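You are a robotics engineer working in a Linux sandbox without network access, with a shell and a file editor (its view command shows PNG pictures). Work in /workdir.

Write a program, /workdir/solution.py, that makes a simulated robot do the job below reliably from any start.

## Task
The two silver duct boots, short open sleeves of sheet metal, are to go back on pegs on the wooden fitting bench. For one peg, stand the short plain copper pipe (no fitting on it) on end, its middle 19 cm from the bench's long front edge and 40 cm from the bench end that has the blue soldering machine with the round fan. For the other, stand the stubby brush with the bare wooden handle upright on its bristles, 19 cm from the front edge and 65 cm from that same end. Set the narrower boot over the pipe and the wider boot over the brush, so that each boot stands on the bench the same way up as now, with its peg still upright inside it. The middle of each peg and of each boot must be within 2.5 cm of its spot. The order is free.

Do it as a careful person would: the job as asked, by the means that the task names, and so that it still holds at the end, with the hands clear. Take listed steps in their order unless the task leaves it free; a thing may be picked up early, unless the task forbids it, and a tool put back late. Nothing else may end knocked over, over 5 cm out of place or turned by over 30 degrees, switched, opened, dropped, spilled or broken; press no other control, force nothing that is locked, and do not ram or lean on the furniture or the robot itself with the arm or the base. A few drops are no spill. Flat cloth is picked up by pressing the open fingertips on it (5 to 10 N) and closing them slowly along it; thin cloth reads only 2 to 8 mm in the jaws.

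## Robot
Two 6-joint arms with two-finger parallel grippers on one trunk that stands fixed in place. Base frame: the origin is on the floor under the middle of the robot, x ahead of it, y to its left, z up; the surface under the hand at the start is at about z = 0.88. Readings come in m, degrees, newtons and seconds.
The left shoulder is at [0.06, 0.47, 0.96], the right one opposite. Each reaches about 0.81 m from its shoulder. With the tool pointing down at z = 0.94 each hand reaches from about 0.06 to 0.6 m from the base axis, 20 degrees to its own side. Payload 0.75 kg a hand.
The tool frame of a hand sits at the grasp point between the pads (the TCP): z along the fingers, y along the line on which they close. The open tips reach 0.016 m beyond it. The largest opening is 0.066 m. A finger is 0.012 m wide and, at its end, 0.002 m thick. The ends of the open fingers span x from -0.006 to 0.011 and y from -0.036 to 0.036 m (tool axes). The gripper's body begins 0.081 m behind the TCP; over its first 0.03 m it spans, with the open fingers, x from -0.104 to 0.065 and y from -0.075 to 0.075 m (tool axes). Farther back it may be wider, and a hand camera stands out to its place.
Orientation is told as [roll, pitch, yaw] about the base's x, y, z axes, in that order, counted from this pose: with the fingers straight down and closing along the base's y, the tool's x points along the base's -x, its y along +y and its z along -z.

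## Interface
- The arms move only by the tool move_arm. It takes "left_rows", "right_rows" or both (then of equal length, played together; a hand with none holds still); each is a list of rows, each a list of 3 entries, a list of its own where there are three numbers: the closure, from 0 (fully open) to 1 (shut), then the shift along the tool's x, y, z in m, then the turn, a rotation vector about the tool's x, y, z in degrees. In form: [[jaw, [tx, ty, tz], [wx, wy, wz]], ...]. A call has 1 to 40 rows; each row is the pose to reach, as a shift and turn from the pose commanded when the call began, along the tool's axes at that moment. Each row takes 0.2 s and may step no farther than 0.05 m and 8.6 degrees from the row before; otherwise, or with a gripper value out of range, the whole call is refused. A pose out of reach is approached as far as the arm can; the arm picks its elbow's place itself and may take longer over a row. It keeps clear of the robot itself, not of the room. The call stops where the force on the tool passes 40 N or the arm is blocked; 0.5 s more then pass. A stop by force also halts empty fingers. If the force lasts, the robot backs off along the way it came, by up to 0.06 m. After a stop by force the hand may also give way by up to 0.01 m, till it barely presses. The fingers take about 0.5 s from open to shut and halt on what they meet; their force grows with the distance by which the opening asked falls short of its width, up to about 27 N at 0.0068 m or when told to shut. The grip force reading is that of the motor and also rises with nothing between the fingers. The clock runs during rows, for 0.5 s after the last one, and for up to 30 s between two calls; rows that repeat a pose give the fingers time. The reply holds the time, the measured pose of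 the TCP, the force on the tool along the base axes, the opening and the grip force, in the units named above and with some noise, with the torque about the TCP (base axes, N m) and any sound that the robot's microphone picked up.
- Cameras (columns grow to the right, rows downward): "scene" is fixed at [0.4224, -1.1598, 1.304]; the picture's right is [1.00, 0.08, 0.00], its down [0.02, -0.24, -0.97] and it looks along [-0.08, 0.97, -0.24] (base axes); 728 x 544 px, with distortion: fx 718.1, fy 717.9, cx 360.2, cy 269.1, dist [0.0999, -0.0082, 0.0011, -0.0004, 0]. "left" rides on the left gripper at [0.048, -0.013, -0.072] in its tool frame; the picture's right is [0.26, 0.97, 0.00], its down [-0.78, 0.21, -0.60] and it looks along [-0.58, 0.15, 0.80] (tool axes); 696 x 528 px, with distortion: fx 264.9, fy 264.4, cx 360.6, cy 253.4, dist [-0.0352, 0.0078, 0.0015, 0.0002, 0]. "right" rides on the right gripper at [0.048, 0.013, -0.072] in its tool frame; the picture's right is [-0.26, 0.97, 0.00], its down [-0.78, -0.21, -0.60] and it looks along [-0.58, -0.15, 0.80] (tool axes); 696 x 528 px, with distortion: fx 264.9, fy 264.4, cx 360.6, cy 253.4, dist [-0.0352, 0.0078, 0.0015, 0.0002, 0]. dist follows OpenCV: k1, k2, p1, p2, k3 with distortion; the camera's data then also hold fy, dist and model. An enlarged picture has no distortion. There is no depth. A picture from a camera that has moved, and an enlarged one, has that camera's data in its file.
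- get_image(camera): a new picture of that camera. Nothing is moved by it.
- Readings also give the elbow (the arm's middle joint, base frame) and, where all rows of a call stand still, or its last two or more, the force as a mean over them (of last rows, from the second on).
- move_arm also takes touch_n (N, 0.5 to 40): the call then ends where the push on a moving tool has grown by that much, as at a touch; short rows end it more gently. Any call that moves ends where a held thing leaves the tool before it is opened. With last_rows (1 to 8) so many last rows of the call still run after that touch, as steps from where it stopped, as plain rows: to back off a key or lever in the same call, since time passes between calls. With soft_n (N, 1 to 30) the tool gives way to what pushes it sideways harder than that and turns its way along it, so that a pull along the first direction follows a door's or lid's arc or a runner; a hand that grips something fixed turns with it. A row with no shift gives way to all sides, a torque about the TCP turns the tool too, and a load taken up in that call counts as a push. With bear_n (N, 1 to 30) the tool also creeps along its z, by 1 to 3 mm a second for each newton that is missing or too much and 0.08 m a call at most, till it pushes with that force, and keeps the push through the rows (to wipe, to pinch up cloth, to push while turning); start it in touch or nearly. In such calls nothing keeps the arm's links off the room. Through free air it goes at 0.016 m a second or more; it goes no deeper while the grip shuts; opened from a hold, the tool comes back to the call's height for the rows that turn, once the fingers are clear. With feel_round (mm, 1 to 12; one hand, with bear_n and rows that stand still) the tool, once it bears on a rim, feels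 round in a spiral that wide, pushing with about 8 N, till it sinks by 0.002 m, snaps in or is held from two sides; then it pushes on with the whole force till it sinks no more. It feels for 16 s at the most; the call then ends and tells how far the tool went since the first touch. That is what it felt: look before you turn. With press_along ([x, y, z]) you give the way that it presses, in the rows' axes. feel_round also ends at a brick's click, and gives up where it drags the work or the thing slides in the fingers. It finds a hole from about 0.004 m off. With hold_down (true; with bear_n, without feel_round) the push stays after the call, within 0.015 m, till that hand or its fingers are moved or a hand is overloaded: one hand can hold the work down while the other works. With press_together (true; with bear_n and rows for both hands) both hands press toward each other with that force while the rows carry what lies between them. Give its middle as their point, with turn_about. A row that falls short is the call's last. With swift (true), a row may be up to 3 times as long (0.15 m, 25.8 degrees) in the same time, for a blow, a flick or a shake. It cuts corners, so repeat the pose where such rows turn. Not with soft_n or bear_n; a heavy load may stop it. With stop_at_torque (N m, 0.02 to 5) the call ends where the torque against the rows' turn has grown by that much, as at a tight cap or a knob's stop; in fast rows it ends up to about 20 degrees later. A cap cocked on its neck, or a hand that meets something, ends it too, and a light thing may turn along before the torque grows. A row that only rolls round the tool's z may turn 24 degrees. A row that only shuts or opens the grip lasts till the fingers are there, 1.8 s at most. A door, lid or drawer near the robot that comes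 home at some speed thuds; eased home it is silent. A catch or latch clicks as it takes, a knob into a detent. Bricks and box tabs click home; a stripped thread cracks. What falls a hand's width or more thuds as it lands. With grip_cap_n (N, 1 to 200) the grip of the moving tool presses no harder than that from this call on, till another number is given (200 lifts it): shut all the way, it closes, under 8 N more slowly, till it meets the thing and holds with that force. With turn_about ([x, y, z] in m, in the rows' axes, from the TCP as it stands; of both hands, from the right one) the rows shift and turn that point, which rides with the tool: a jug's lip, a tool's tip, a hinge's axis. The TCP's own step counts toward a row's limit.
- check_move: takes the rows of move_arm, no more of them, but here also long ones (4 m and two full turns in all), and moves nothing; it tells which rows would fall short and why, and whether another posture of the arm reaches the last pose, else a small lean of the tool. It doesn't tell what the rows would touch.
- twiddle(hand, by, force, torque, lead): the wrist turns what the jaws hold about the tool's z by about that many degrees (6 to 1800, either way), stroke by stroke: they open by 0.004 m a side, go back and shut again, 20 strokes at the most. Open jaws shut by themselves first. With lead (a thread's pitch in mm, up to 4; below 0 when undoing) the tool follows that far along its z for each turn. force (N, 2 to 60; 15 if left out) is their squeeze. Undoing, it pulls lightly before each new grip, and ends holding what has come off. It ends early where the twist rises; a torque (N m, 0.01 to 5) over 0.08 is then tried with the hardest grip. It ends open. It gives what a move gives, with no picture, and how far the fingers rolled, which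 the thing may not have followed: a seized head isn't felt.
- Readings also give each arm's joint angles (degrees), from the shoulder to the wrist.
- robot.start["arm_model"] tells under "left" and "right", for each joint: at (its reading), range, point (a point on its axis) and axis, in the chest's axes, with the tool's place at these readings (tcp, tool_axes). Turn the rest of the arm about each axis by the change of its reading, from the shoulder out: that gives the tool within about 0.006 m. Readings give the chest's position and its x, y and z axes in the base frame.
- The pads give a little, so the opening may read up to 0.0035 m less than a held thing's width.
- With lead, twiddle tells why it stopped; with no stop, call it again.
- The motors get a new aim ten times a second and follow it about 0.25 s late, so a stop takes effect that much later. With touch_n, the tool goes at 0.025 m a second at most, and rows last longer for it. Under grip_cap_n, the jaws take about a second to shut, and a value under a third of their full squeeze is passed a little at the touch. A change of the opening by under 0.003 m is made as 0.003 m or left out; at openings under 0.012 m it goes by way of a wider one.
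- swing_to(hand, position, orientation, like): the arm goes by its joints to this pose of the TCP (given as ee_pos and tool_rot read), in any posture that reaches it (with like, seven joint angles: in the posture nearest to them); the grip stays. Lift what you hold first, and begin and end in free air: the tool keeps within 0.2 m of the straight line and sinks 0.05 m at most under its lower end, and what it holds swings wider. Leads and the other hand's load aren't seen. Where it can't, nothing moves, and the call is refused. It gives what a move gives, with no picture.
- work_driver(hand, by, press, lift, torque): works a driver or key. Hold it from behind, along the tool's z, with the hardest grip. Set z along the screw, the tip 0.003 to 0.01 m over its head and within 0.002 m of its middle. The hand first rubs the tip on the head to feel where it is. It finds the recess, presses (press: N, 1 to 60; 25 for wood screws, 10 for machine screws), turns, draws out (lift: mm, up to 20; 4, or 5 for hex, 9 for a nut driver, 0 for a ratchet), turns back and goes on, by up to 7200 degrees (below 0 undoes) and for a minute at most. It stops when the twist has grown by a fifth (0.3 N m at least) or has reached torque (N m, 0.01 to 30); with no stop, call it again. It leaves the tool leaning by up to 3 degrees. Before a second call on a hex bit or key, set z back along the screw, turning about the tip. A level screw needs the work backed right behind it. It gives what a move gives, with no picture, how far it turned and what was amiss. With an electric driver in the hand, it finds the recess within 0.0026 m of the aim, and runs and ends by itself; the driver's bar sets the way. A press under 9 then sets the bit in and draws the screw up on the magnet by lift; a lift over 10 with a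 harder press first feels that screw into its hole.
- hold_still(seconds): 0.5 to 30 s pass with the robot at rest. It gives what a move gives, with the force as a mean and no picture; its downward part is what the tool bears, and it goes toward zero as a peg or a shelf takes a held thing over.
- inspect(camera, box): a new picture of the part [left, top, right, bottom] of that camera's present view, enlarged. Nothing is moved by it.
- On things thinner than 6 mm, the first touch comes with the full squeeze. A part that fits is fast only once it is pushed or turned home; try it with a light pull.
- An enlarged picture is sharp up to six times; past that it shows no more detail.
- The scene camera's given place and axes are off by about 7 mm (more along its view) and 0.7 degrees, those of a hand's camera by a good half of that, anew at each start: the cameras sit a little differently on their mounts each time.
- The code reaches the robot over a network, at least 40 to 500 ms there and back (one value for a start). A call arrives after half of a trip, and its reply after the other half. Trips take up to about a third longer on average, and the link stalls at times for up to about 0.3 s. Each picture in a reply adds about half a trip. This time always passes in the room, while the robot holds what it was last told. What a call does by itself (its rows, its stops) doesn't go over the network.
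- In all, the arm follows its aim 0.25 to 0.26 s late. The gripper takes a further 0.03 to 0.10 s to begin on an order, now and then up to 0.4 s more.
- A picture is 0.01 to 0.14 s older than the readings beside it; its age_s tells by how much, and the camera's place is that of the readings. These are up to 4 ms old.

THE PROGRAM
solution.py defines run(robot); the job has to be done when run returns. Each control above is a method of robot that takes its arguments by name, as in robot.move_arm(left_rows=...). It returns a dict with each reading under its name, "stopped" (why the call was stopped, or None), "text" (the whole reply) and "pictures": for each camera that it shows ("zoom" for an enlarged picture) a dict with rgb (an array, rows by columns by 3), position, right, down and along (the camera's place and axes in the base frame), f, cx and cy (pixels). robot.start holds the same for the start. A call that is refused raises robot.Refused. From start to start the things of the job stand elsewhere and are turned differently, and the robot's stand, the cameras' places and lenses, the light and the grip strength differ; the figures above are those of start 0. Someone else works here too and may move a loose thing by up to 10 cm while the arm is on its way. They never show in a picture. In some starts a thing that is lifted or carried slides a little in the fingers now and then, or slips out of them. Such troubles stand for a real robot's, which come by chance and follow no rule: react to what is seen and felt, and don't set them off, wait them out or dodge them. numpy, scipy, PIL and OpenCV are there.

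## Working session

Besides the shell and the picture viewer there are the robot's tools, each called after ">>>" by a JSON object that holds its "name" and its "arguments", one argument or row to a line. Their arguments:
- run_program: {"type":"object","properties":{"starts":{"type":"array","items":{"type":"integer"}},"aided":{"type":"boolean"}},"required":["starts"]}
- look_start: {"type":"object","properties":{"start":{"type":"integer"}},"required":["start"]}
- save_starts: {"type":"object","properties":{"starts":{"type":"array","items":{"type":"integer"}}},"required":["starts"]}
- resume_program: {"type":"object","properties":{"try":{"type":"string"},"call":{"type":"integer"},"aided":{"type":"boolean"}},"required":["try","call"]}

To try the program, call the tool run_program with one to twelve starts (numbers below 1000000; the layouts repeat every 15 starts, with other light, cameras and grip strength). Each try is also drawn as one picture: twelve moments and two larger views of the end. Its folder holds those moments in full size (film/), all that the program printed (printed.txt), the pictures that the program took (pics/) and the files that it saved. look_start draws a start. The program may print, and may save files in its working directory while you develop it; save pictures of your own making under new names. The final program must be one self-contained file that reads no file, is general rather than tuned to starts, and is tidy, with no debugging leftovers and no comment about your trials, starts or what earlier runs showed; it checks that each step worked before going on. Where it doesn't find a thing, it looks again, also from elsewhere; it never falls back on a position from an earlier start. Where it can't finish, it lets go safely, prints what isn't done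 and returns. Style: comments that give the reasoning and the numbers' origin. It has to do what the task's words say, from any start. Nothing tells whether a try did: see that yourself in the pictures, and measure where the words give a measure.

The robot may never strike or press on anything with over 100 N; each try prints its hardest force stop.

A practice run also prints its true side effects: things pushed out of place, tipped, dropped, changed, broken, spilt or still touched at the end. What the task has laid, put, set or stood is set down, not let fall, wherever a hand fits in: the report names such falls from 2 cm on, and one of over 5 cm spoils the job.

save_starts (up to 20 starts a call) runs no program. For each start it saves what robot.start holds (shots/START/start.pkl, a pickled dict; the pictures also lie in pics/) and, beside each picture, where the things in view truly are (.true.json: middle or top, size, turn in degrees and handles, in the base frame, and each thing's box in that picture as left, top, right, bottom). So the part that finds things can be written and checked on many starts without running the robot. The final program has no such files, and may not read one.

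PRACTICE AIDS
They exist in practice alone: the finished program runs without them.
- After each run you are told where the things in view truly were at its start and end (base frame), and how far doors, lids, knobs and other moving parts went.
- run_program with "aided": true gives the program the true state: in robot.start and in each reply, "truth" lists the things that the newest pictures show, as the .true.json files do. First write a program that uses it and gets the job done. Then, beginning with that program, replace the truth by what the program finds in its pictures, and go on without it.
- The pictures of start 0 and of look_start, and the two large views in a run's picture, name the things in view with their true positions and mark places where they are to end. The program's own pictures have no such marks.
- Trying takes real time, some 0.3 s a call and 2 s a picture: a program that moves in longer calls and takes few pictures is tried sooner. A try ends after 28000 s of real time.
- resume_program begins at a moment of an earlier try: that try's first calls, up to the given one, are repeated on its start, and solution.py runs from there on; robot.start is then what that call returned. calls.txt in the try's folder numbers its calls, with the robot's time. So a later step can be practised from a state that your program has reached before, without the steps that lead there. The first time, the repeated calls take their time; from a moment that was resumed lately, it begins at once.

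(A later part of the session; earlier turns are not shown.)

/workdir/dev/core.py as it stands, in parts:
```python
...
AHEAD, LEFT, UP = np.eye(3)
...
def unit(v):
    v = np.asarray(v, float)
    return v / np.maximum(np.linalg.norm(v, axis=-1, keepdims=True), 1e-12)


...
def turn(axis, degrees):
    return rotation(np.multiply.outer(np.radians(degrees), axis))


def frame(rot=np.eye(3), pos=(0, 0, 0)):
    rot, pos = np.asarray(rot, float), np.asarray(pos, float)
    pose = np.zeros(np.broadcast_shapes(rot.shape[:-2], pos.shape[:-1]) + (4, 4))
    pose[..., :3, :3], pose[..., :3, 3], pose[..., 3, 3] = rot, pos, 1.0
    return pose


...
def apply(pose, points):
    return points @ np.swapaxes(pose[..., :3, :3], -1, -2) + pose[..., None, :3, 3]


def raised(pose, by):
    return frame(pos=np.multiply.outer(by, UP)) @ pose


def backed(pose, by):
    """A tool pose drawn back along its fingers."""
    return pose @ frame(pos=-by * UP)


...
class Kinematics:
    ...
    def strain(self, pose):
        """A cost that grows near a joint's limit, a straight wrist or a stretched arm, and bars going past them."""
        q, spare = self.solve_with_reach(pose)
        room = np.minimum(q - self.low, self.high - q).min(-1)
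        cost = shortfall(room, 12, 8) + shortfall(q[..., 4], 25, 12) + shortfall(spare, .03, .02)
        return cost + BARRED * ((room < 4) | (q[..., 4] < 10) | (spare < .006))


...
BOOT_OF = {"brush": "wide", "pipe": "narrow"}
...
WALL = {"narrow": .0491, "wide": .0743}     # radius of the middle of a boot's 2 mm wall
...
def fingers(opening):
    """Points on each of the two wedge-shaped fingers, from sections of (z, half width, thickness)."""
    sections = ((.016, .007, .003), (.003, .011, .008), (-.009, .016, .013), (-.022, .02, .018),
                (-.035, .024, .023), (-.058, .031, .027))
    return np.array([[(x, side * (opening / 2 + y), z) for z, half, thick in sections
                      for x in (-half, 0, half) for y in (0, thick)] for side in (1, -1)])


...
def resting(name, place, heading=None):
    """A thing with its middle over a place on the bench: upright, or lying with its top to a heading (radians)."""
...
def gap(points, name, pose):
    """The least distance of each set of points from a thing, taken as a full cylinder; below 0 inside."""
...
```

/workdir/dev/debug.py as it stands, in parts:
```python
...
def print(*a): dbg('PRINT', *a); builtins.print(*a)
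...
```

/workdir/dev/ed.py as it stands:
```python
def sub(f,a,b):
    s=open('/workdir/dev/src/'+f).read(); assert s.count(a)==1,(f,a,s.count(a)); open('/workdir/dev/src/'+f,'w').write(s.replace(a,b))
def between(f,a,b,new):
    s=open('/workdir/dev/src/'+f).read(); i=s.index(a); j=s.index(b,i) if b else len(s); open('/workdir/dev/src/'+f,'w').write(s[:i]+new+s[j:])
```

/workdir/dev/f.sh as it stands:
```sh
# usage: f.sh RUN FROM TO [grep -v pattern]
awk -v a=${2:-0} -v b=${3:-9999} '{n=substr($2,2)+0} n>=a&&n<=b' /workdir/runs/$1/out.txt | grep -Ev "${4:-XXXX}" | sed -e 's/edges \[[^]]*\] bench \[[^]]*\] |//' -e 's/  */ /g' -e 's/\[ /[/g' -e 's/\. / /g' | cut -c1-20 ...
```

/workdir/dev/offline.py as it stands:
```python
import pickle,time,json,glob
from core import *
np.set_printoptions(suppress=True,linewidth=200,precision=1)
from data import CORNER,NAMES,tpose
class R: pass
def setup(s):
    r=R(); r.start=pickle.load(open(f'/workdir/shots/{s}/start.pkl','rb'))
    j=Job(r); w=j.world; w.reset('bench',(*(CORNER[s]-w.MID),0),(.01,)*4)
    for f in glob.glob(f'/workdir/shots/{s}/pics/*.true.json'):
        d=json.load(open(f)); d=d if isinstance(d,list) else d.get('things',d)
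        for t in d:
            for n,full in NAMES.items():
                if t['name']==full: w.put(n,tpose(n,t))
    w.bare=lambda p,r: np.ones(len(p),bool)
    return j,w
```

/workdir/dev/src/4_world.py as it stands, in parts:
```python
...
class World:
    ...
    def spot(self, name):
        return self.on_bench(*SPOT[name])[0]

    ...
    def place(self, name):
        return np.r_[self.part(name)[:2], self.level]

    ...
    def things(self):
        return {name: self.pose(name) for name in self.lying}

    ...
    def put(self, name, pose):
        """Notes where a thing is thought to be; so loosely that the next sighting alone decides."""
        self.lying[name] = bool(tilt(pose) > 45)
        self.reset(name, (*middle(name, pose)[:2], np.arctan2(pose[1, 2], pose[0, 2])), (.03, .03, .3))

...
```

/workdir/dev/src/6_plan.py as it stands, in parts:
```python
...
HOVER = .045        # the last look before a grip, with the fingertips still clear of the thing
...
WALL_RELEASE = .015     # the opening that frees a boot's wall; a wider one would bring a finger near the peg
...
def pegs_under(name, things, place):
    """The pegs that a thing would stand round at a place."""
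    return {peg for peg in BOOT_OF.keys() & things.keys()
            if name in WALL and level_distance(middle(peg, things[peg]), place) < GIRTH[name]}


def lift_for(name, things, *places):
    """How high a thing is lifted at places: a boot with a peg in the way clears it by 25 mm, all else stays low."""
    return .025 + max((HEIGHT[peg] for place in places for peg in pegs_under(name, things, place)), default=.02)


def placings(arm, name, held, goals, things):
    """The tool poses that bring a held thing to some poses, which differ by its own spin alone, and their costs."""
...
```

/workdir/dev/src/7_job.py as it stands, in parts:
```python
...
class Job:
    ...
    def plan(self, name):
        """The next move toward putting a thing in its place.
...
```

View /workdir/runs/010_start39/film.png

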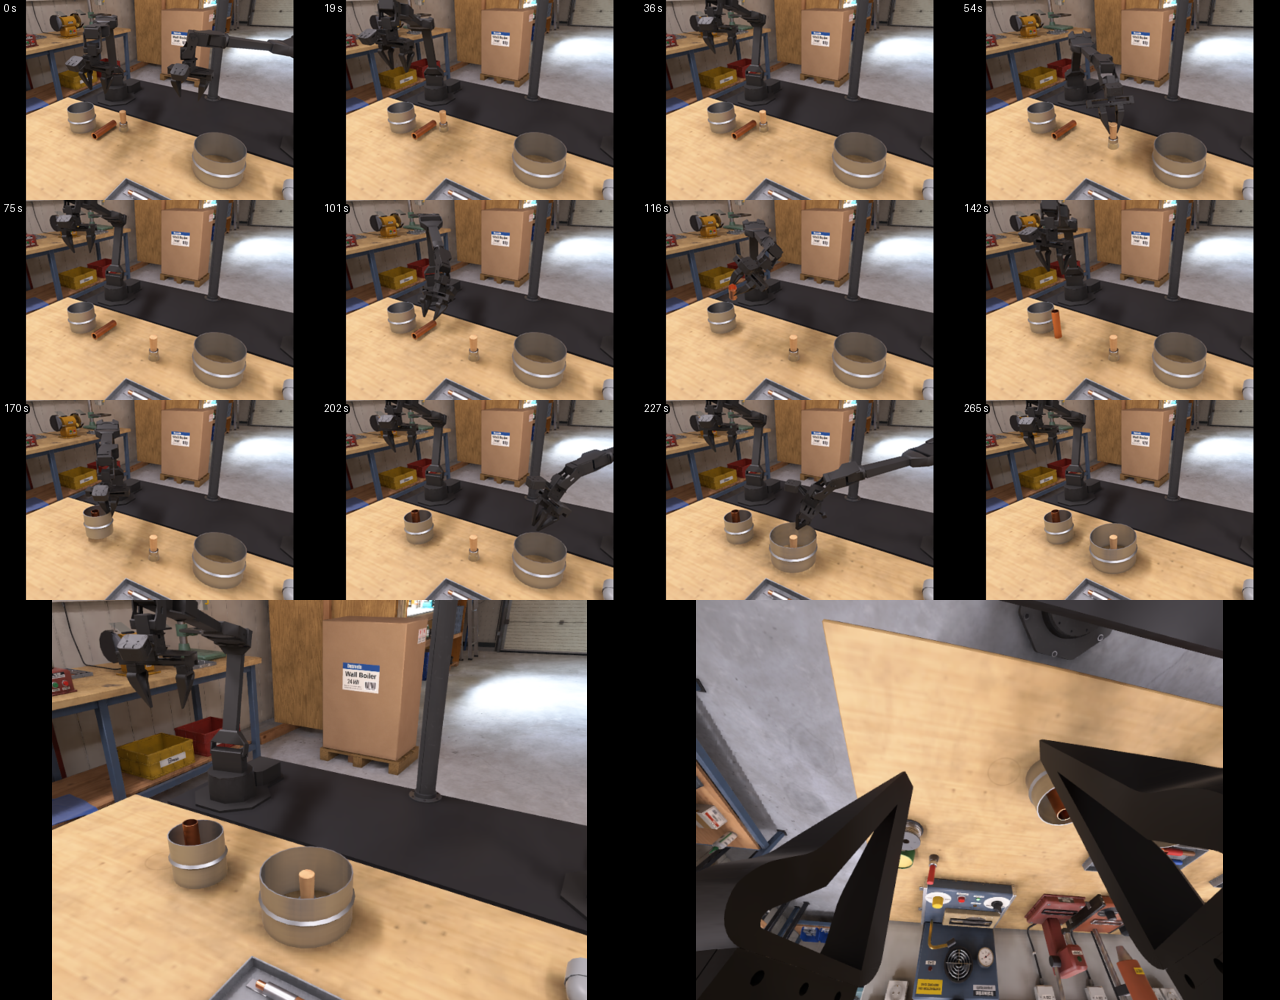

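```bash
cd /workdir; for s in 30 31 32 33 37 39; do echo == $s; grep -E 'PLAN|PRINT|down at|END' runs/010_start$s/out.txt | sed -e 's/  */ /g' | cut -c1-150; done
```

```text
== 30
 34.2 #12 PLAN brush -> brush [441. 66. 879.] 24 cost 0.6 left open 0.066 q [ 68. 41. 55. -13. 57. 27.] lean 30
 77.5 #38 down at [ 0.9 -0.9 0.9] lead [-0.1 1.1 0.9 -0.3 -1. 0.6] F [2.2, -2.3, 8.4]
 86.7 #44 PLAN pipe -> pipe [ 436. -182. 878.] 24 cost 2.2 right open 0.066 q [ 50. 12. 110. -28. 44. -112.] lean 25
 142.8 #67 down at [ 0.2 -0. 1.4] lead [-0.1 1.3 0.7 0.4 -0.7 0.9] F [-0.1, 1.9, 10.7]
 156.3 #73 PLAN narrow -> narrow [ 438. -185. 878.] 24 cost 1.6 right open 0.03 q [ 33. 27. 72. -14. 74. 66.] lean 15
 195.2 #95 down at [-0.6 -0.2 0.2] lead [-0.1 -0.4 0.8 0. -1.1 0.4] F [11.1, 12.8, 6.4]
 204.5 #101 PLAN wide -> wide [440. 67. 878.] 24 cost 0.4 left open 0.03 q [ 23. 8. 100. 0. 72. 23.] lean 0
 250.1 #126 down at [ 0.8 -0.3 0.8] lead [ 0.1 0.8 1.5 -0.2 -1.6 0.1] F [9.1, -7.3, 18.6]
 287.1 #139 END cpu 39 MB 252
== 31
 32.6 #14 PLAN brush -> brush [387. 68. 878.] 24 cost 0.3 left open 0.066 q [68. 36. 60. -2. 69. 8.] lean 15
 62.3 #35 down at [ 1.6 -0.2 0.4] lead [ 0.1 -0.4 1.2 -0.2 -1.3 0.2] F [12.2, -13.9, 5.1]
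 69.5 #41 PLAN pipe -> pipe [ 387. -184. 878.] 24 cost 0.9 right open 0.066 q [36. 32. 79. 15. 90. 34.] lean 25
 106.8 #64 down at [ 2.3 -0.4 -0.6] lead [ 0.1 1.5 0.8 -0.3 -0.4 1.1] F [-2.3, -3.3, 11.7]
 117.9 #70 PLAN narrow -> narrow [ 388. -182. 877.] 24 cost 1.4 right open 0.03 q [ 30. -10. 121. 0. 69. -0.] lean 0
 133.0 #80 PRINT Trouble: there is no room to set the narrower boot down
 155.1 #96 down at [ 0.2 1.5 -0.3] lead [ 0.1 0.9 1.2 0.2 -1. -0.1] F [6.6, 4.1, 19.3]
 166.8 #102 PLAN wide -> wide [387. 70. 878.] 24 cost 0.3 left open 0.03 q [ 19. -11. 122. 0. 69. 3.] lean 0
 183.4 #112 PRINT Trouble: the wider boot slipped out of the fingers
 188.1 #116 PLAN wide -> wide [387. 70. 878.] 24 cost 0.3 left open 0.03 q [ 46. -9. 120. 0. 69. 1.] lean 0
 221.2 #138 down at [-0.5 0.7 1. ] lead [-0.1 -0.5 1.1 0.1 -1.1 -0.1] F [11.3, -18.5, 7.0]
 255.2 #151 END cpu 45 MB 256
== 32
 35.1 #12 PLAN brush -> brush [395. 74. 877.] 24 cost 0.4 left open 0.066 q [68. 39. 54. -2. 72. 8.] lean 15
 78.0 #37 down at [ 0.8 -1.2 2. ] lead [-0.1 1.1 1.2 -0.1 -1.3 0.3] F [2.7, -3.5, 8.3]
 87.9 #43 PLAN pipe -> pipe [ 391. -180. 877.] 24 cost 0.9 right open 0.066 q [36. 32. 78. 14. 90. 33.] lean 25
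 133.2 #65 down at [ 1.2 0.1 -0.3] lead [-0.1 1.2 0.6 -0.2 -0.6 0.7] F [-1.9, 0.1, 8.0]
 145.5 #71 PLAN narrow -> narrow [ 390. -180. 877.] 24 cost 1.6 right open 0.03 q [ 7. -17. 128. 0. 69. 7.] lean 0
 194.7 #98 down at [ 0.6 -0. -2.6] lead [ 0.1 1. 1.2 -0.2 -1.5 0.1] F [3.2, 1.1, 19.8]
 203.8 #104 PLAN wide -> wide [392. 70. 877.] 24 cost 0.3 left open 0.03 q [ 31. -2. 112. 0. 70. 1.] lean 0
 250.1 #129 down at [ 0.1 -0.8 -0.1] lead [ 0.1 -0.2 1.3 -0.2 -1.2 0.1] F [11.2, -10.0, 13.1]
 287.0 #142 END cpu 39 MB 254
== 33
 31.3 #12 PLAN brush -> brush [447. 70. 881.] 24 cost 1.0 right open 0.066 q [ 42. 6. 114. 29. 24. -41.] lean 40
 64.7 #34 down at [ 0.5 1.9 -0. ] lead [-0.1 0.9 1.2 0.5 -1.1 -0.6] F [12.6, 12.3, 11.4]
 81.5 #41 PLAN pipe -> pipe [ 443. -178. 880.] 24 cost 1.3 right open 0.066 q [ 50. 13. 109. -27. 45. -113.] lean 25
 124.5 #63 down at [-0.7 0.8 2. ] lead [-0.1 1.2 0.9 -0.2 -0.8 -1.1] F [0.7, 0.0, 10.6]
 139.2 #69 PLAN narrow -> narrow [ 443. -178. 881.] 24 cost 1.4 right open 0.03 q [ 5. 7. 101. -2. 57. 6.] lean 15
 177.7 #95 down at [ 0.2 -0.3 -0.8] lead [ 0.1 -0.4 1.3 -0.1 -1.4 0. ] F [11.1, 4.7, 8.4]
 186.5 #101 PLAN wide -> wide [447. 70. 881.] 24 cost 0.4 left open 0.03 q [ 48. 5. 103. 0. 72. -42.] lean 0
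 227.1 #126 down at [ 0.6 -0.7 2. ] lead [ 0. 0.9 1.2 0.1 -1.1 -0. ] F [7.5, -11.3, 18.0]
 263.2 #139 END cpu 42 MB 251
== 37
 36.1 #14 PLAN brush -> brush [391. 22. 881.] 24 cost 0.4 left open 0.066 q [67. 29. 75. -4. 46. 9.] lean 30
 70.5 #35 down at [ 0.8 -1.2 1.4] lead [ 0.1 0.3 1.2 -0.2 -1.3 0.2] F [2.4, -3.5, 7.9]
 78.9 #41 PLAN pipe -> pipe [ 391. -225. 881.] 24 cost 0.9 right open 0.066 q [31. 27. 86. 13. 89. 28.] lean 25
 119.4 #63 down at [ 1.9 -0.2 1.8] lead [-0.1 1.5 0.6 -0.1 -0.7 1.2] F [-0.8, 1.5, 13.0]
 130.9 #69 PLAN narrow -> narrow [ 392. -224. 880.] 24 cost 1.5 right open 0.03 q [ 17. -10. 121. 0. 70. 2.] lean 0
 147.8 #79 PRINT Trouble: there is no room to set the narrower boot down
 150.4 #81 PRINT Trouble: there is no room to set the narrower boot down
 167.4 #93 down at [ 1.7 1.1 -0.7] lead [-0.1 1.1 1.1 0.2 -1.3 -0.3] F [2.9, -0.3, 27.6]
 175.7 #99 PLAN narrow -> narrow [ 393. -226. 879.] 24 cost 1.6 right open 0.03 q [ 35. -18. 128. 0. 70. 5.] lean 0
 212.9 #122 down at [0.3 0.9 0.3] lead [ 0.1 1.1 0.9 -0.1 -1.1 0. ] F [5.8, 5.3, 20.2]
 223.3 #128 PLAN wide -> wide [393. 21. 879.] 24 cost 0.5 left open 0.03 q [ 39. -6. 117. 0. 70. 9.] lean 0
 268.4 #156 down at [ 0.9 -0.1 0.5] lead [ 0.1 0.9 1.2 -0.1 -1.1 -0. ] F [6.5, -9.1, 12.7]
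 303.6 #169 END cpu 49 MB 257
== 39
 31.7 #12 PLAN brush -> brush [442. 20. 881.] 24 cost 0.7 right open 0.066 q [ 44. -2. 120. 1. 32. -1.] lean 30
 62.9 #32 down at [2.1 0.7 2.8] lead [ 0.1 -0.3 1.6 -0.2 -1.3 0.2] F [10.6, 15.0, 8.3]
 79.3 #39 PLAN pipe -> pipe [ 440. -230. 881.] 24 cost 7.7 right open 0.05 q [ 46. 6. 121. -37. 37. -107.] lean 30
 131.6 #64 down at [ 1.3 -1.3 -0.6] lead [-0. 1.2 0.8 0.1 -0.8 0.6] F [2.4, 7.9, 13.6]
 142.5 #70 PLAN narrow -> narrow [ 442. -232. 880.] 24 cost 1.3 right open 0.03 q [ 28. 7. 101. 0. 73. -2.] lean 0
 179.4 #95 down at [ 2.1 2.1 -0.3] lead [ 0.1 0.8 1.6 -0.1 -1.6 -0. ] F [10.0, 7.7, 21.2]
 187.5 #101 PLAN wide -> wide [444. 19. 880.] 24 cost 0.9 left open 0.03 q [ 48. -4. 120. -3. 34. 5.] lean 30
 231.3 #130 down at [ 2.1 -0.3 2.5] lead [ 0.1 1.1 1.3 0.2 -1.5 -0.3] F [7.6, -6.8, 14.5]
 264.8 #143 END cpu 42 MB 252
```

```bash
cd /workdir; sh dev/f.sh 010_start37 69 124 'XXX' | cut -c1-230 | grep -v 'fit wide\|fit brush'; echo; sh dev/f.sh 010_start31 76 118 'fit brush|fit pipe| mv '
```

```text
 130.9 #69 fit pipe n=1 m0.31 q0.52 s0.99 t0.73/0.73 tilt1 [393 -225 927.]
 130.9 #69 fit narrow n=1 m0.45 q0.65 s0.99 t0.91/0.91 tilt1 [346 -434 922.]
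 130.9 #69 look r cam [345 -226 1217.] brush [394.2 20.3] e[2.2 2.3 0.2] t0/0 | narrow [346.6 -431.4] e[1.6 2.6 -0.3] t0/0 | pipe [392.8 -224.8] e[0.8 3.2 -0.3] t0/0 |
 130.9 #69 PLAN narrow -> narrow [392 -224 880.] 24 cost 1.5 right open 0.03 q [17 -10 121 0 70 2.] lean 0
 135.2 #70 mv r 10 [335 -384 1061.] err [1.2 -0.6 0.7] 0.7 F [13 4 7.] w 0.0661
 135.2 #71 fit narrow n=1 m0.42 q0.63 s0.94 t0.91/0.91 tilt1 [348 -432 922.]
 135.2 #71 look r cam [288 -398 1133.] narrow [346.9 -431.6] e[1.9 2.4 -0.4] t0/0 |
 137.8 #72 mv r 4 [333 -385 1005.] err [-0.8 -1 -0.5] 0.6 F [0 -0 7.] w 0.0661
 137.8 #73 fit narrow n=1 m0.37 q0.60 s0.85 t0.89/0.89 tilt0 [348 -432 923.]
 137.8 #73 look r cam [286 -399 1076.] narrow [347.2 -431.9] e[2.2 2.1 -0.5] t0/0 |
 140.1 #74 jaw 0.03 0.03
 141.6 #75 mv r 4 [335 -383 975.] err [0.8 1 -1 ] 0.3 F [2 -1 7.] w 0.03
 143.1 #76 mv r 4 [335 -383 959.] err [0.1 1.1 -1.4] 0.3 F [1 1 7.] w 0.03
 144.5 #77 jaw 0 0.0039
 144.5 #77 STEP set_down
 147.8 #78 mv r 13 [335 -384 1092.] err [0.5 -1.2 -2.4] 0.3 F [-8 -1 -11.] w 0.0039
 147.8 #79 fit narrow n=1 m0.03 q0.30 s0.47 t0.58/0.58 tilt1 [340 -435 1062.]
 147.8 #79 fit narrow n=400 m0.27 q0.59 s0.53 t0.81/0.81 tilt6 [336 -433 1063.]
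 147.8 #79 fit pipe n=1 m0.49 q0.73 s0.86 t0.93/0.93 tilt0 [396 -224 933.]
 147.8 #79 look r cam [288 -398 1163.] pipe [393.8 -225.2] e[1.8 2.8 -0.5] t0/0 | HELD narrow e[3.7 1.4 -0.4] t6/6 tilt 6.3
 147.8 #79 PRINT Trouble: there is no room to set the narrower boot down
 147.8 #79 STEP recover
 147.8 #79 STEP set_down
 150.4 #80 mv r 2 [336 -384 1093.] err [0.7 0.1 1.5] 0.1 F [-11 -2 -11.] w 0.0039
 150.4 #81 fit narrow n=1 m0.28 q0.57 s0.56 t0.81/0.81 tilt6 [336 -432 1063.]
 150.4 #81 fit narrow n=400 m0.30 q0.62 s0.54 t0.81/0.81 tilt6 [336 -432 1063.]
 150.4 #81 fit pipe n=1 m0.48 q0.71 s0.90 t0.93/0.93 tilt0 [395 -224 932.]
 150.4 #81 look r cam [289 -398 1165.] pipe [394 -225.3] e[2 2.7 -0.5] t0/0 | HELD narrow e[3.2 1.6 -0.5] t6/6 tilt 6.0
 150.4 #81 PRINT Trouble: there is no room to set the narrower boot down
 150.4 #81 STEP set_down
 152.9 #82 mv r 2 [336 -384 1094.] err [0.3 0.1 0.5] 0.1 F [-6 -2 -6.] w 0.0039
 152.9 #83 fit narrow n=1 m0.28 q0.57 s0.56 t0.81/0.81 tilt6 [337 -432 1064.]
 152.9 #83 fit narrow n=400 m0.30 q0.61 s0.54 t0.81/0.81 tilt6 [337 -432 1064.]
 152.9 #83 fit pipe n=1 m0.48 q0.70 s0.92 t0.93/0.93 tilt0 [395 -224 932.]
 152.9 #83 look r cam [289 -398 1165.] pipe [394.1 -225.3] e[2.1 2.7 -0.5] t0/0 | HELD narrow e[3.7 1.8 -1.1] t6/6 tilt 6.1
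 156.2 #84 mv r 6 [287 -330 1003.] err [1.9 -0.3 -0.4] 0.2 F [12 4 3.] w 0.0039
 157.4 #85 mv r 2 [284 -329 1004.] err [-1.4 0.5 0.3] 0.2 F [8 4 -2.] w 0.0039
 157.4 #86 fit narrow n=1 m0.30 q0.60 s0.57 t0.83/0.83 tilt0 [285 -374 970.]
 157.4 #86 fit narrow n=400 m0.31 q0.62 s0.56 t0.81/0.81 tilt0 [285 -374 970.]
 157.4 #86 look r cam [233 -348 1071.] HELD narrow e[3.4 1.3 -0.4] t0/1 tilt 0.1
 160.1 #87 mv r 4 [284 -328 975.] err [-2.1 1.2 1.4] 0.3 F [-1 2 7.] w 0.0039
 160.1 #88 fit narrow n=1 m0.28 q0.57 s0.59 t0.81/0.81 tilt0 [286 -373 941.]
 160.1 #88 fit narrow n=400 m0.31 q0.62 s0.54 t0.81/0.81 tilt0 [286 -373 941.]
 160.1 #88 look r cam [233 -348 1042.] HELD narrow e[3.3 0.8 -0.2] t0/1 tilt 0.3
 160.1 #88 STEP touch_down
 162.8 #89 mv r 4 [285 -329 965.] err [-0.9 0.1 -1.2] 0.2 F [1 1 6.] w 0.0039
 167.4 #93 down at [1.7 1.1 -0.7] lead [-0.1 1.1 1.1 0.2 -1.3 -0.3] F [2.9, -0.3, 27.6]
 167.4 #94 fit narrow n=1 m0.24 q0.53 s0.52 t0.78/0.78 tilt1 [288 -373 925.]
 167.4 #94 fit narrow n=400 m0.27 q0.59 s0.53 t0.78/0.78 tilt1 [288 -373 925.]
 167.4 #94 look r cam [236 -349 1025.] HELD narrow e[3 0.8 -0.3] t1/0 tilt 1.2
 167.4 #94 STEP let_go
 170.0 #95 jaw 0.015 0.0146
 172.3 #96 mv r 8 [283 -334 1006.] err [0.1 0.9 4.2] 0.4 F [1 2 -9.] w 0.0146
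 173.7 #97 mv r 3 [286 -335 1035.] err [2.3 -1 5.5] 0.5 F [1 4 -9.] w 0.0146
 173.7 #97 STEP survey
 175.7 #98 mv r 6 [289 -375 1147.] err [0.7 -1.5 7.3] 0.7 F [-10 -2 -11.] w 0.0655
 175.7 #99 fit narrow n=1 m0.40 q0.60 s0.99 t0.91/0.91 tilt1 [288 -373 922.]
 175.7 #99 look r cam [240 -376 1218.] narrow [287.3 -372.7] e[2.3 1.3 -0.6] t0/0 |
 175.7 #99 PLAN narrow -> narrow [393 -226 879.] 24 cost 1.6 right open 0.03 q [35 -18 128 0 70 5.] lean 0
 179.0 #100 mv r 8 [264 -329 1064.] err [1.1 0.9 3.4] 0.8 F [10 7 7.] w 0.0655
 179.0 #101 fit narrow n=1 m0.41 q0.62 s0.96 t0.91/0.91 tilt0 [288 -374 922.]
 179.0 #101 fit pipe n=1 m0.50 q0.71 s0.99 t0.93/0.93 tilt1 [398 -224 930.]
 179.0 #101 look r cam [221 -353 1135.] narrow [287.6 -373 ] e[2.6 1 -0.7] t0/0 | pipe [394.6 -225.7] e[2.6 2.3 -0.7] t0/0 |
 181.8 #102 mv r 4 [264 -330 1007.] err [0.8 0.1 1.5] 0.2 F [-0 1 7.] w 0.0655
 181.8 #103 fit narrow n=1 m0.40 q0.63 s0.85 t0.90/0.90 tilt0 [288 -373 924.]
 181.8 #103 fit pipe n=1 m0.53 q0.73 s0.99 t0.93/0.93 tilt1 [394 -226 938.]
 181.8 #103 look r cam [222 -355 1078.] narrow [287.4 -373.1] e[2.4 0.9 -0.5] t0/0 | pipe [394.6 -225.8] e[2.6 2.2 -0.5] t0/0 |
 184.3 #104 jaw 0.03 0.0297
 185.8 #105 mv r 4 [263 -330 976.] err [0 1 0.1] 0.5 F [2 -1 7.] w 0.0297
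 187.6 #106 mv r 5 [262 -330 960.] err [-0.7 0.6 -0.7] 0.2 F [1 1 7.] w 0.0297
 188.9 #107 jaw 0 0.005
 188.9 #107 STEP set_down
 192.3 #108 mv r 13 [261 -329 1094.] err [-0.9 1 -0.5] 0.4 F [-8 -5 -10.] w 0.005
 192.3 #109 fit narrow n=1 m0.27 q0.61 s0.47 t0.83/0.83 tilt1 [289 -367 1060.]
 192.3 #109 fit narrow n=400 m0.31 q0.65 s0.48 t0.83/0.83 tilt1 [289 -367 1060.]
 192.3 #109 look r cam [219 -354 1166.] HELD narrow e[3.7 1.2 -0.4] t1/1 tilt 0.9
 196.0 #110 mv r 8 [346 -206 1094.] err [-0.2 0.1 -0 ] 0.5 F [-8 -8 -7.] w 0.005
 197.1 #111 mv r 2 [346 -205 1092.] err [-0.2 0.8 -1.9] 0.6 F [11 10 8.] w 0.005
 197.1 #112 fit narrow n=1 m0.31 q0.65 s0.47 t0.83/0.83 tilt1 [389 -223 1057.]
 197.1 #112 fit narrow n=400 m0.31 q0.66 s0.48 t0.83/0.83 tilt1 [388 -223 1057.]
 197.1 #112 look r cam [324 -248 1164.] wide [263.7 214.3] e[1.7 3.3 -0.6] t0/0 | HELD narrow e[2.1 1.7 -0.4] t1/0 tilt 0.8
 200.8 #113 mv r 7 [346 -204 1027.] err [0.4 1.2 -2.3] 0.6 F [13 11 5.] w 0.005
 200.8 #114 fit narrow n=1 m0.27 q0.60 s0.46 t0.83/0.83 tilt0 [389 -223 991.]
 200.8 #114 fit narrow n=400 m0.29 q0.64 s0.46 t0.83/0.83 tilt0 [389 -223 991.]
 200.8 #114 look r cam [323 -247 1099.] wide [263.6 214.1] e[1.6 3.1 -0.7] t0/0 | HELD narrow e[2.4 2.2 -0.7] t0/0 tilt 0.4
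 204.2 #115 mv r 6 [345 -205 979.] err [-0.8 0.4 3.1] 0.5 F [1 1 6.] w 0.005
 204.2 #116 fit narrow n=1 m0.31 q0.68 s0.41 t0.83/0.83 tilt0 [388 -223 943.]
 204.2 #116 fit narrow n=400 m0.28 q0.65 s0.41 t0.83/0.83 tilt0 [388 -223 943.]
 204.2 #116 look r cam [323 -250 1050.] wide [261.6 214.1] e[-0.4 3.1 -1 ] t0/0 | HELD narrow e[4.1 0.8 -0.5] t1/1 tilt 0.6
 207.0 #117 mv r 2 [346 -205 975.] err [-0 -0 -0.] 0.3 F [2 1 5.] w 0.005
 207.0 #117 STEP touch_down
 208.3 #118 mv r 3 [345 -206 966.] err [-0.4 -0.3 -1.1] 0.2 F [2 0 6.] w 0.005
 212.9 #122 down at [0.3 0.9 0.3] lead [0.1 1.1 0.9 -0.1 -1.1 0 ] F [5.8, 5.3, 20.2]
 212.9 #123 fit narrow n=1 m0.27 q0.62 s0.42 t0.83/0.83 tilt0 [389 -224 924.]
 212.9 #123 fit narrow n=400 m0.30 q0.65 s0.44 t0.83/0.83 tilt0 [389 -224 924.]
 212.9 #123 look r cam [321 -249 1031.] HELD narrow e[2.6 -0.6 -0.9] t1/1 tilt 0.6
 212.9 #123 STEP let_go
 215.7 #124 jaw 0.015 0.0148

 129.8 #78 jaw 0 0.0042
 129.8 #78 STEP set_down
 133.0 #80 fit narrow n=1 m-0.05 q0.15 s0.50 t0.64/0.64 tilt4 [328 -371 1054.]
 133.0 #80 fit narrow n=400 m0.27 q0.59 s0.51 t0.78/0.78 tilt7 [321 -375 1060.]
 133.0 #80 look r cam [269 -350 1162.] brush [386.6 68.3] e[-2.4 -1.7 -2.4] t0/0 | HELD narrow e[-1.9 -0.8 -2.4] t7/7 tilt 7.2
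 133.0 #80 PRINT Trouble: there is no room to set the narrower boot down
 133.0 #80 STEP recover
 133.0 #80 STEP set_down
 135.2 #82 fit narrow n=1 m0.27 q0.58 s0.51 t0.78/0.78 tilt7 [321 -375 1061.]
 135.2 #82 fit narrow n=400 m0.27 q0.57 s0.52 t0.78/0.78 tilt7 [321 -375 1061.]
 135.2 #82 look r cam [269 -350 1163.] brush [386.6 68.4] e[-2.4 -1.6 -2.4] t0/0 | HELD narrow e[-2.9 -0.6 -1.7] t7/7 tilt 7.2
 141.1 #85 fit narrow n=1 m0.29 q0.62 s0.47 t0.78/0.78 tilt1 [383 -179 1054.]
 141.1 #85 fit narrow n=400 m0.27 q0.61 s0.47 t0.78/0.78 tilt1 [383 -179 1054.]
 141.1 #85 look r cam [345 -220 1156.] pipe [389 -182.6] e[-4 -0.6 -2.7] t0/0 | HELD narrow e[-3.7 -0 -3.2] t1/1 tilt 0.8
 144.2 #87 fit narrow n=1 m0.25 q0.58 s0.44 t0.78/0.78 tilt1 [383 -180 988.]
 144.2 #87 fit narrow n=400 m0.23 q0.55 s0.44 t0.78/0.78 tilt1 [383 -180 988.]
 144.2 #87 look r cam [345 -222 1090.] pipe [388.8 -182.5] e[-4.2 -0.5 -2.7] t0/0 | HELD narrow e[-3.9 0.4 -3.7] t1/0 tilt 1.0
 148.0 #90 fit narrow n=1 m0.25 q0.59 s0.42 t0.78/0.78 tilt1 [384 -180 942.]
 148.0 #90 fit narrow n=400 m0.24 q0.59 s0.41 t0.78/0.78 tilt1 [384 -180 942.]
 148.0 #90 look r cam [345 -224 1044.] pipe [388.7 -182.8] e[-4.3 -0.8 -2.4] t0/0 | HELD narrow e[-3.7 -0.2 -3.2] t1/2 tilt 0.9
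 150.1 #91 STEP touch_down
 155.1 #96 down at [0.2 1.5 -0.3] lead [0.1 0.9 1.2 0.2 -1 -0.1] F [6.6, 4.1, 19.3]
 155.1 #97 fit narrow n=1 m0.18 q0.51 s0.35 t0.73/0.73 tilt1 [383 -179 922.]
 155.1 #97 fit narrow n=400 m0.20 q0.54 s0.35 t0.73/0.73 tilt1 [383 -179 922.]
 155.1 #97 look r cam [344 -223 1022.] pipe [388.5 -182.8] e[-4.5 -0.8 -2.4] t0/0 | HELD narrow e[-3.5 -0 -4.5] t1/0 tilt 1.2
 155.1 #97 STEP let_go
 158.3 #98 jaw 0.015 0.0148
 161.6 #100 STEP survey
 166.8 #102 fit narrow n=1 m0.43 q0.63 s0.99 t0.91/0.91 tilt0 [383 -179 918.]
 166.8 #102 look r cam [334 -181 1217.] brush [386.3 68.3] e[-2.7 -1.7 -1.8] t0/0 | narrow [383 -178.5] e[-3 0.5 -2.3] t0/0 | pipe [388.5 -182.5] e[-4.5 -0.5 -2.3] t0/0 |
 166.8 #102 PLAN wide -> wide [387 70 878.] 24 cost 0.3 left open 0.03 q [19 -11 122 0 69 3.] lean 0
 166.8 #102 STEP park
 173.2 #105 fit wide n=1 m0.26 q0.53 s0.62 t0.85/0.85 tilt0 [307 309 922.]
 173.2 #105 look l cam [277 397 1132.] wide [306.4 309.5] e[-2.6 -0.5 -2.3] t0/0 |
 175.1 #107 fit wide n=1 m0.21 q0.53 s0.40 t0.81/0.81 tilt0 [306 309 923.]
 175.1 #107 look l cam [280 393 1073.] wide [306.4 309.3] e[-2.6 -0.7 -2.3] t0/0 |
 176.9 #108 jaw 0.03 0.03
 181.0 #111 jaw 0 0.003
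 181.0 #111 STEP set_down
 183.4 #112 PRINT Trouble: the wider boot slipped out of the fingers
 183.4 #112 STEP recover
 186.5 #114 STEP survey
 188.1 #116 fit wide n=1 m0.40 q0.61 s0.99 t0.91/0.91 tilt0 [316 311 921.]
 188.1 #116 look l cam [255 309 1212.] brush [387 68.2] e[-2 -1.8 -1.9] t0/0 | wide [315.8 310.8] e[-2.2 -1.2 -2.4] t0/0 |
 188.1 #116 PLAN wide -> wide [387 70 878.] 24 cost 0.3 left open 0.03 q [46 -9 120 0 69 1.] lean 0
 192.1 #118 fit wide n=1 m0.38 q0.60 s0.89 t0.90/0.90 tilt0 [317 312 923.]
 192.1 #118 look l cam [228 291 1129.] brush [387.1 68.4] e[-1.9 -1.6 -1.8] t0/0 | wide [316.4 311.2] e[-1.6 -0.8 -2.3] t0/0 |
```

```bash
cd /workdir/dev; python3 - <<'E'
from ed import *
between('6_plan.py','    if name == "narrow":        # 5 mm','    cost = sum(arm.kinematics.strain(t) for t in (tools, raised(tools, lift), backed(tools, HOVER)))','''    others = {n: pose for n, pose in things.items() if n != name}
    lift = lift_for(name, others, place)
    for peg in pegs_under(name, others, place):
        # A boot is shifted toward the hand till the finger inside is 12 mm from the peg; by 11 mm at most, which
        # leaves over half of what the task allows.
        room = gap(apply(tools, fingers(WALL_RELEASE).reshape(-1, 3)), peg, things[peg])
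        tools[..., :2, 3] += np.clip(.012 - room, 0, .011)[..., None] * unit(tools[..., :2, 3] - place[:2])
''')
between('4_world.py',"        if share > enough + .25 and far < .45","        return False\n\n    def _search",'''        plain_view = share > enough + .25 and far < .45
        narrow_miss = -.04 < surplus < .05 and fit.tints[0] > .6        # the right colour, with faint lines
        if plain_view and not narrow_miss:
            self.missing.add(name)
''')
E
sh build.sh; cat > t_shift.py <<'E'
from offline import *
j,w=setup(7); w.missing=set(); w.edges_seen=[2,2]
for n in BOOT_OF: w.put(n,resting(n,w.spot(n)))
for n in WALL:
  m=j.plan(n); print(n,m.cost)
  for a in (-12,-7,0,7,12):
    held=frame(turn(AHEAD,a))@m.held
    t,c=placings(m.arm,n,held,m.goals,w.things); k=c.argmin()
    print(a,round(c[k],1),((t[k]@held)[:3,3]-w.spot(n))*1000)
E
python3 t_shift.py
```

```text
narrow 1.6477727378445923
-12 0.9 [0. 0. 0.]
-7 1.2 [-0.1  0.5  0. ]
0 1.5 [-1.3  4.8  0. ]
7 1.6 [-5.  -8.6  0. ]
12 2.0 [-7.8  7.8  0. ]
wide 0.4602185241515896
-12 0.0 [0. 0. 0.]
-7 0.0 [0. 0. 0.]
0 0.0 [0. 0. 0.]
7 1.1 [0. 0. 0.]
12 107.7 [ 0. -0.  0.]
```

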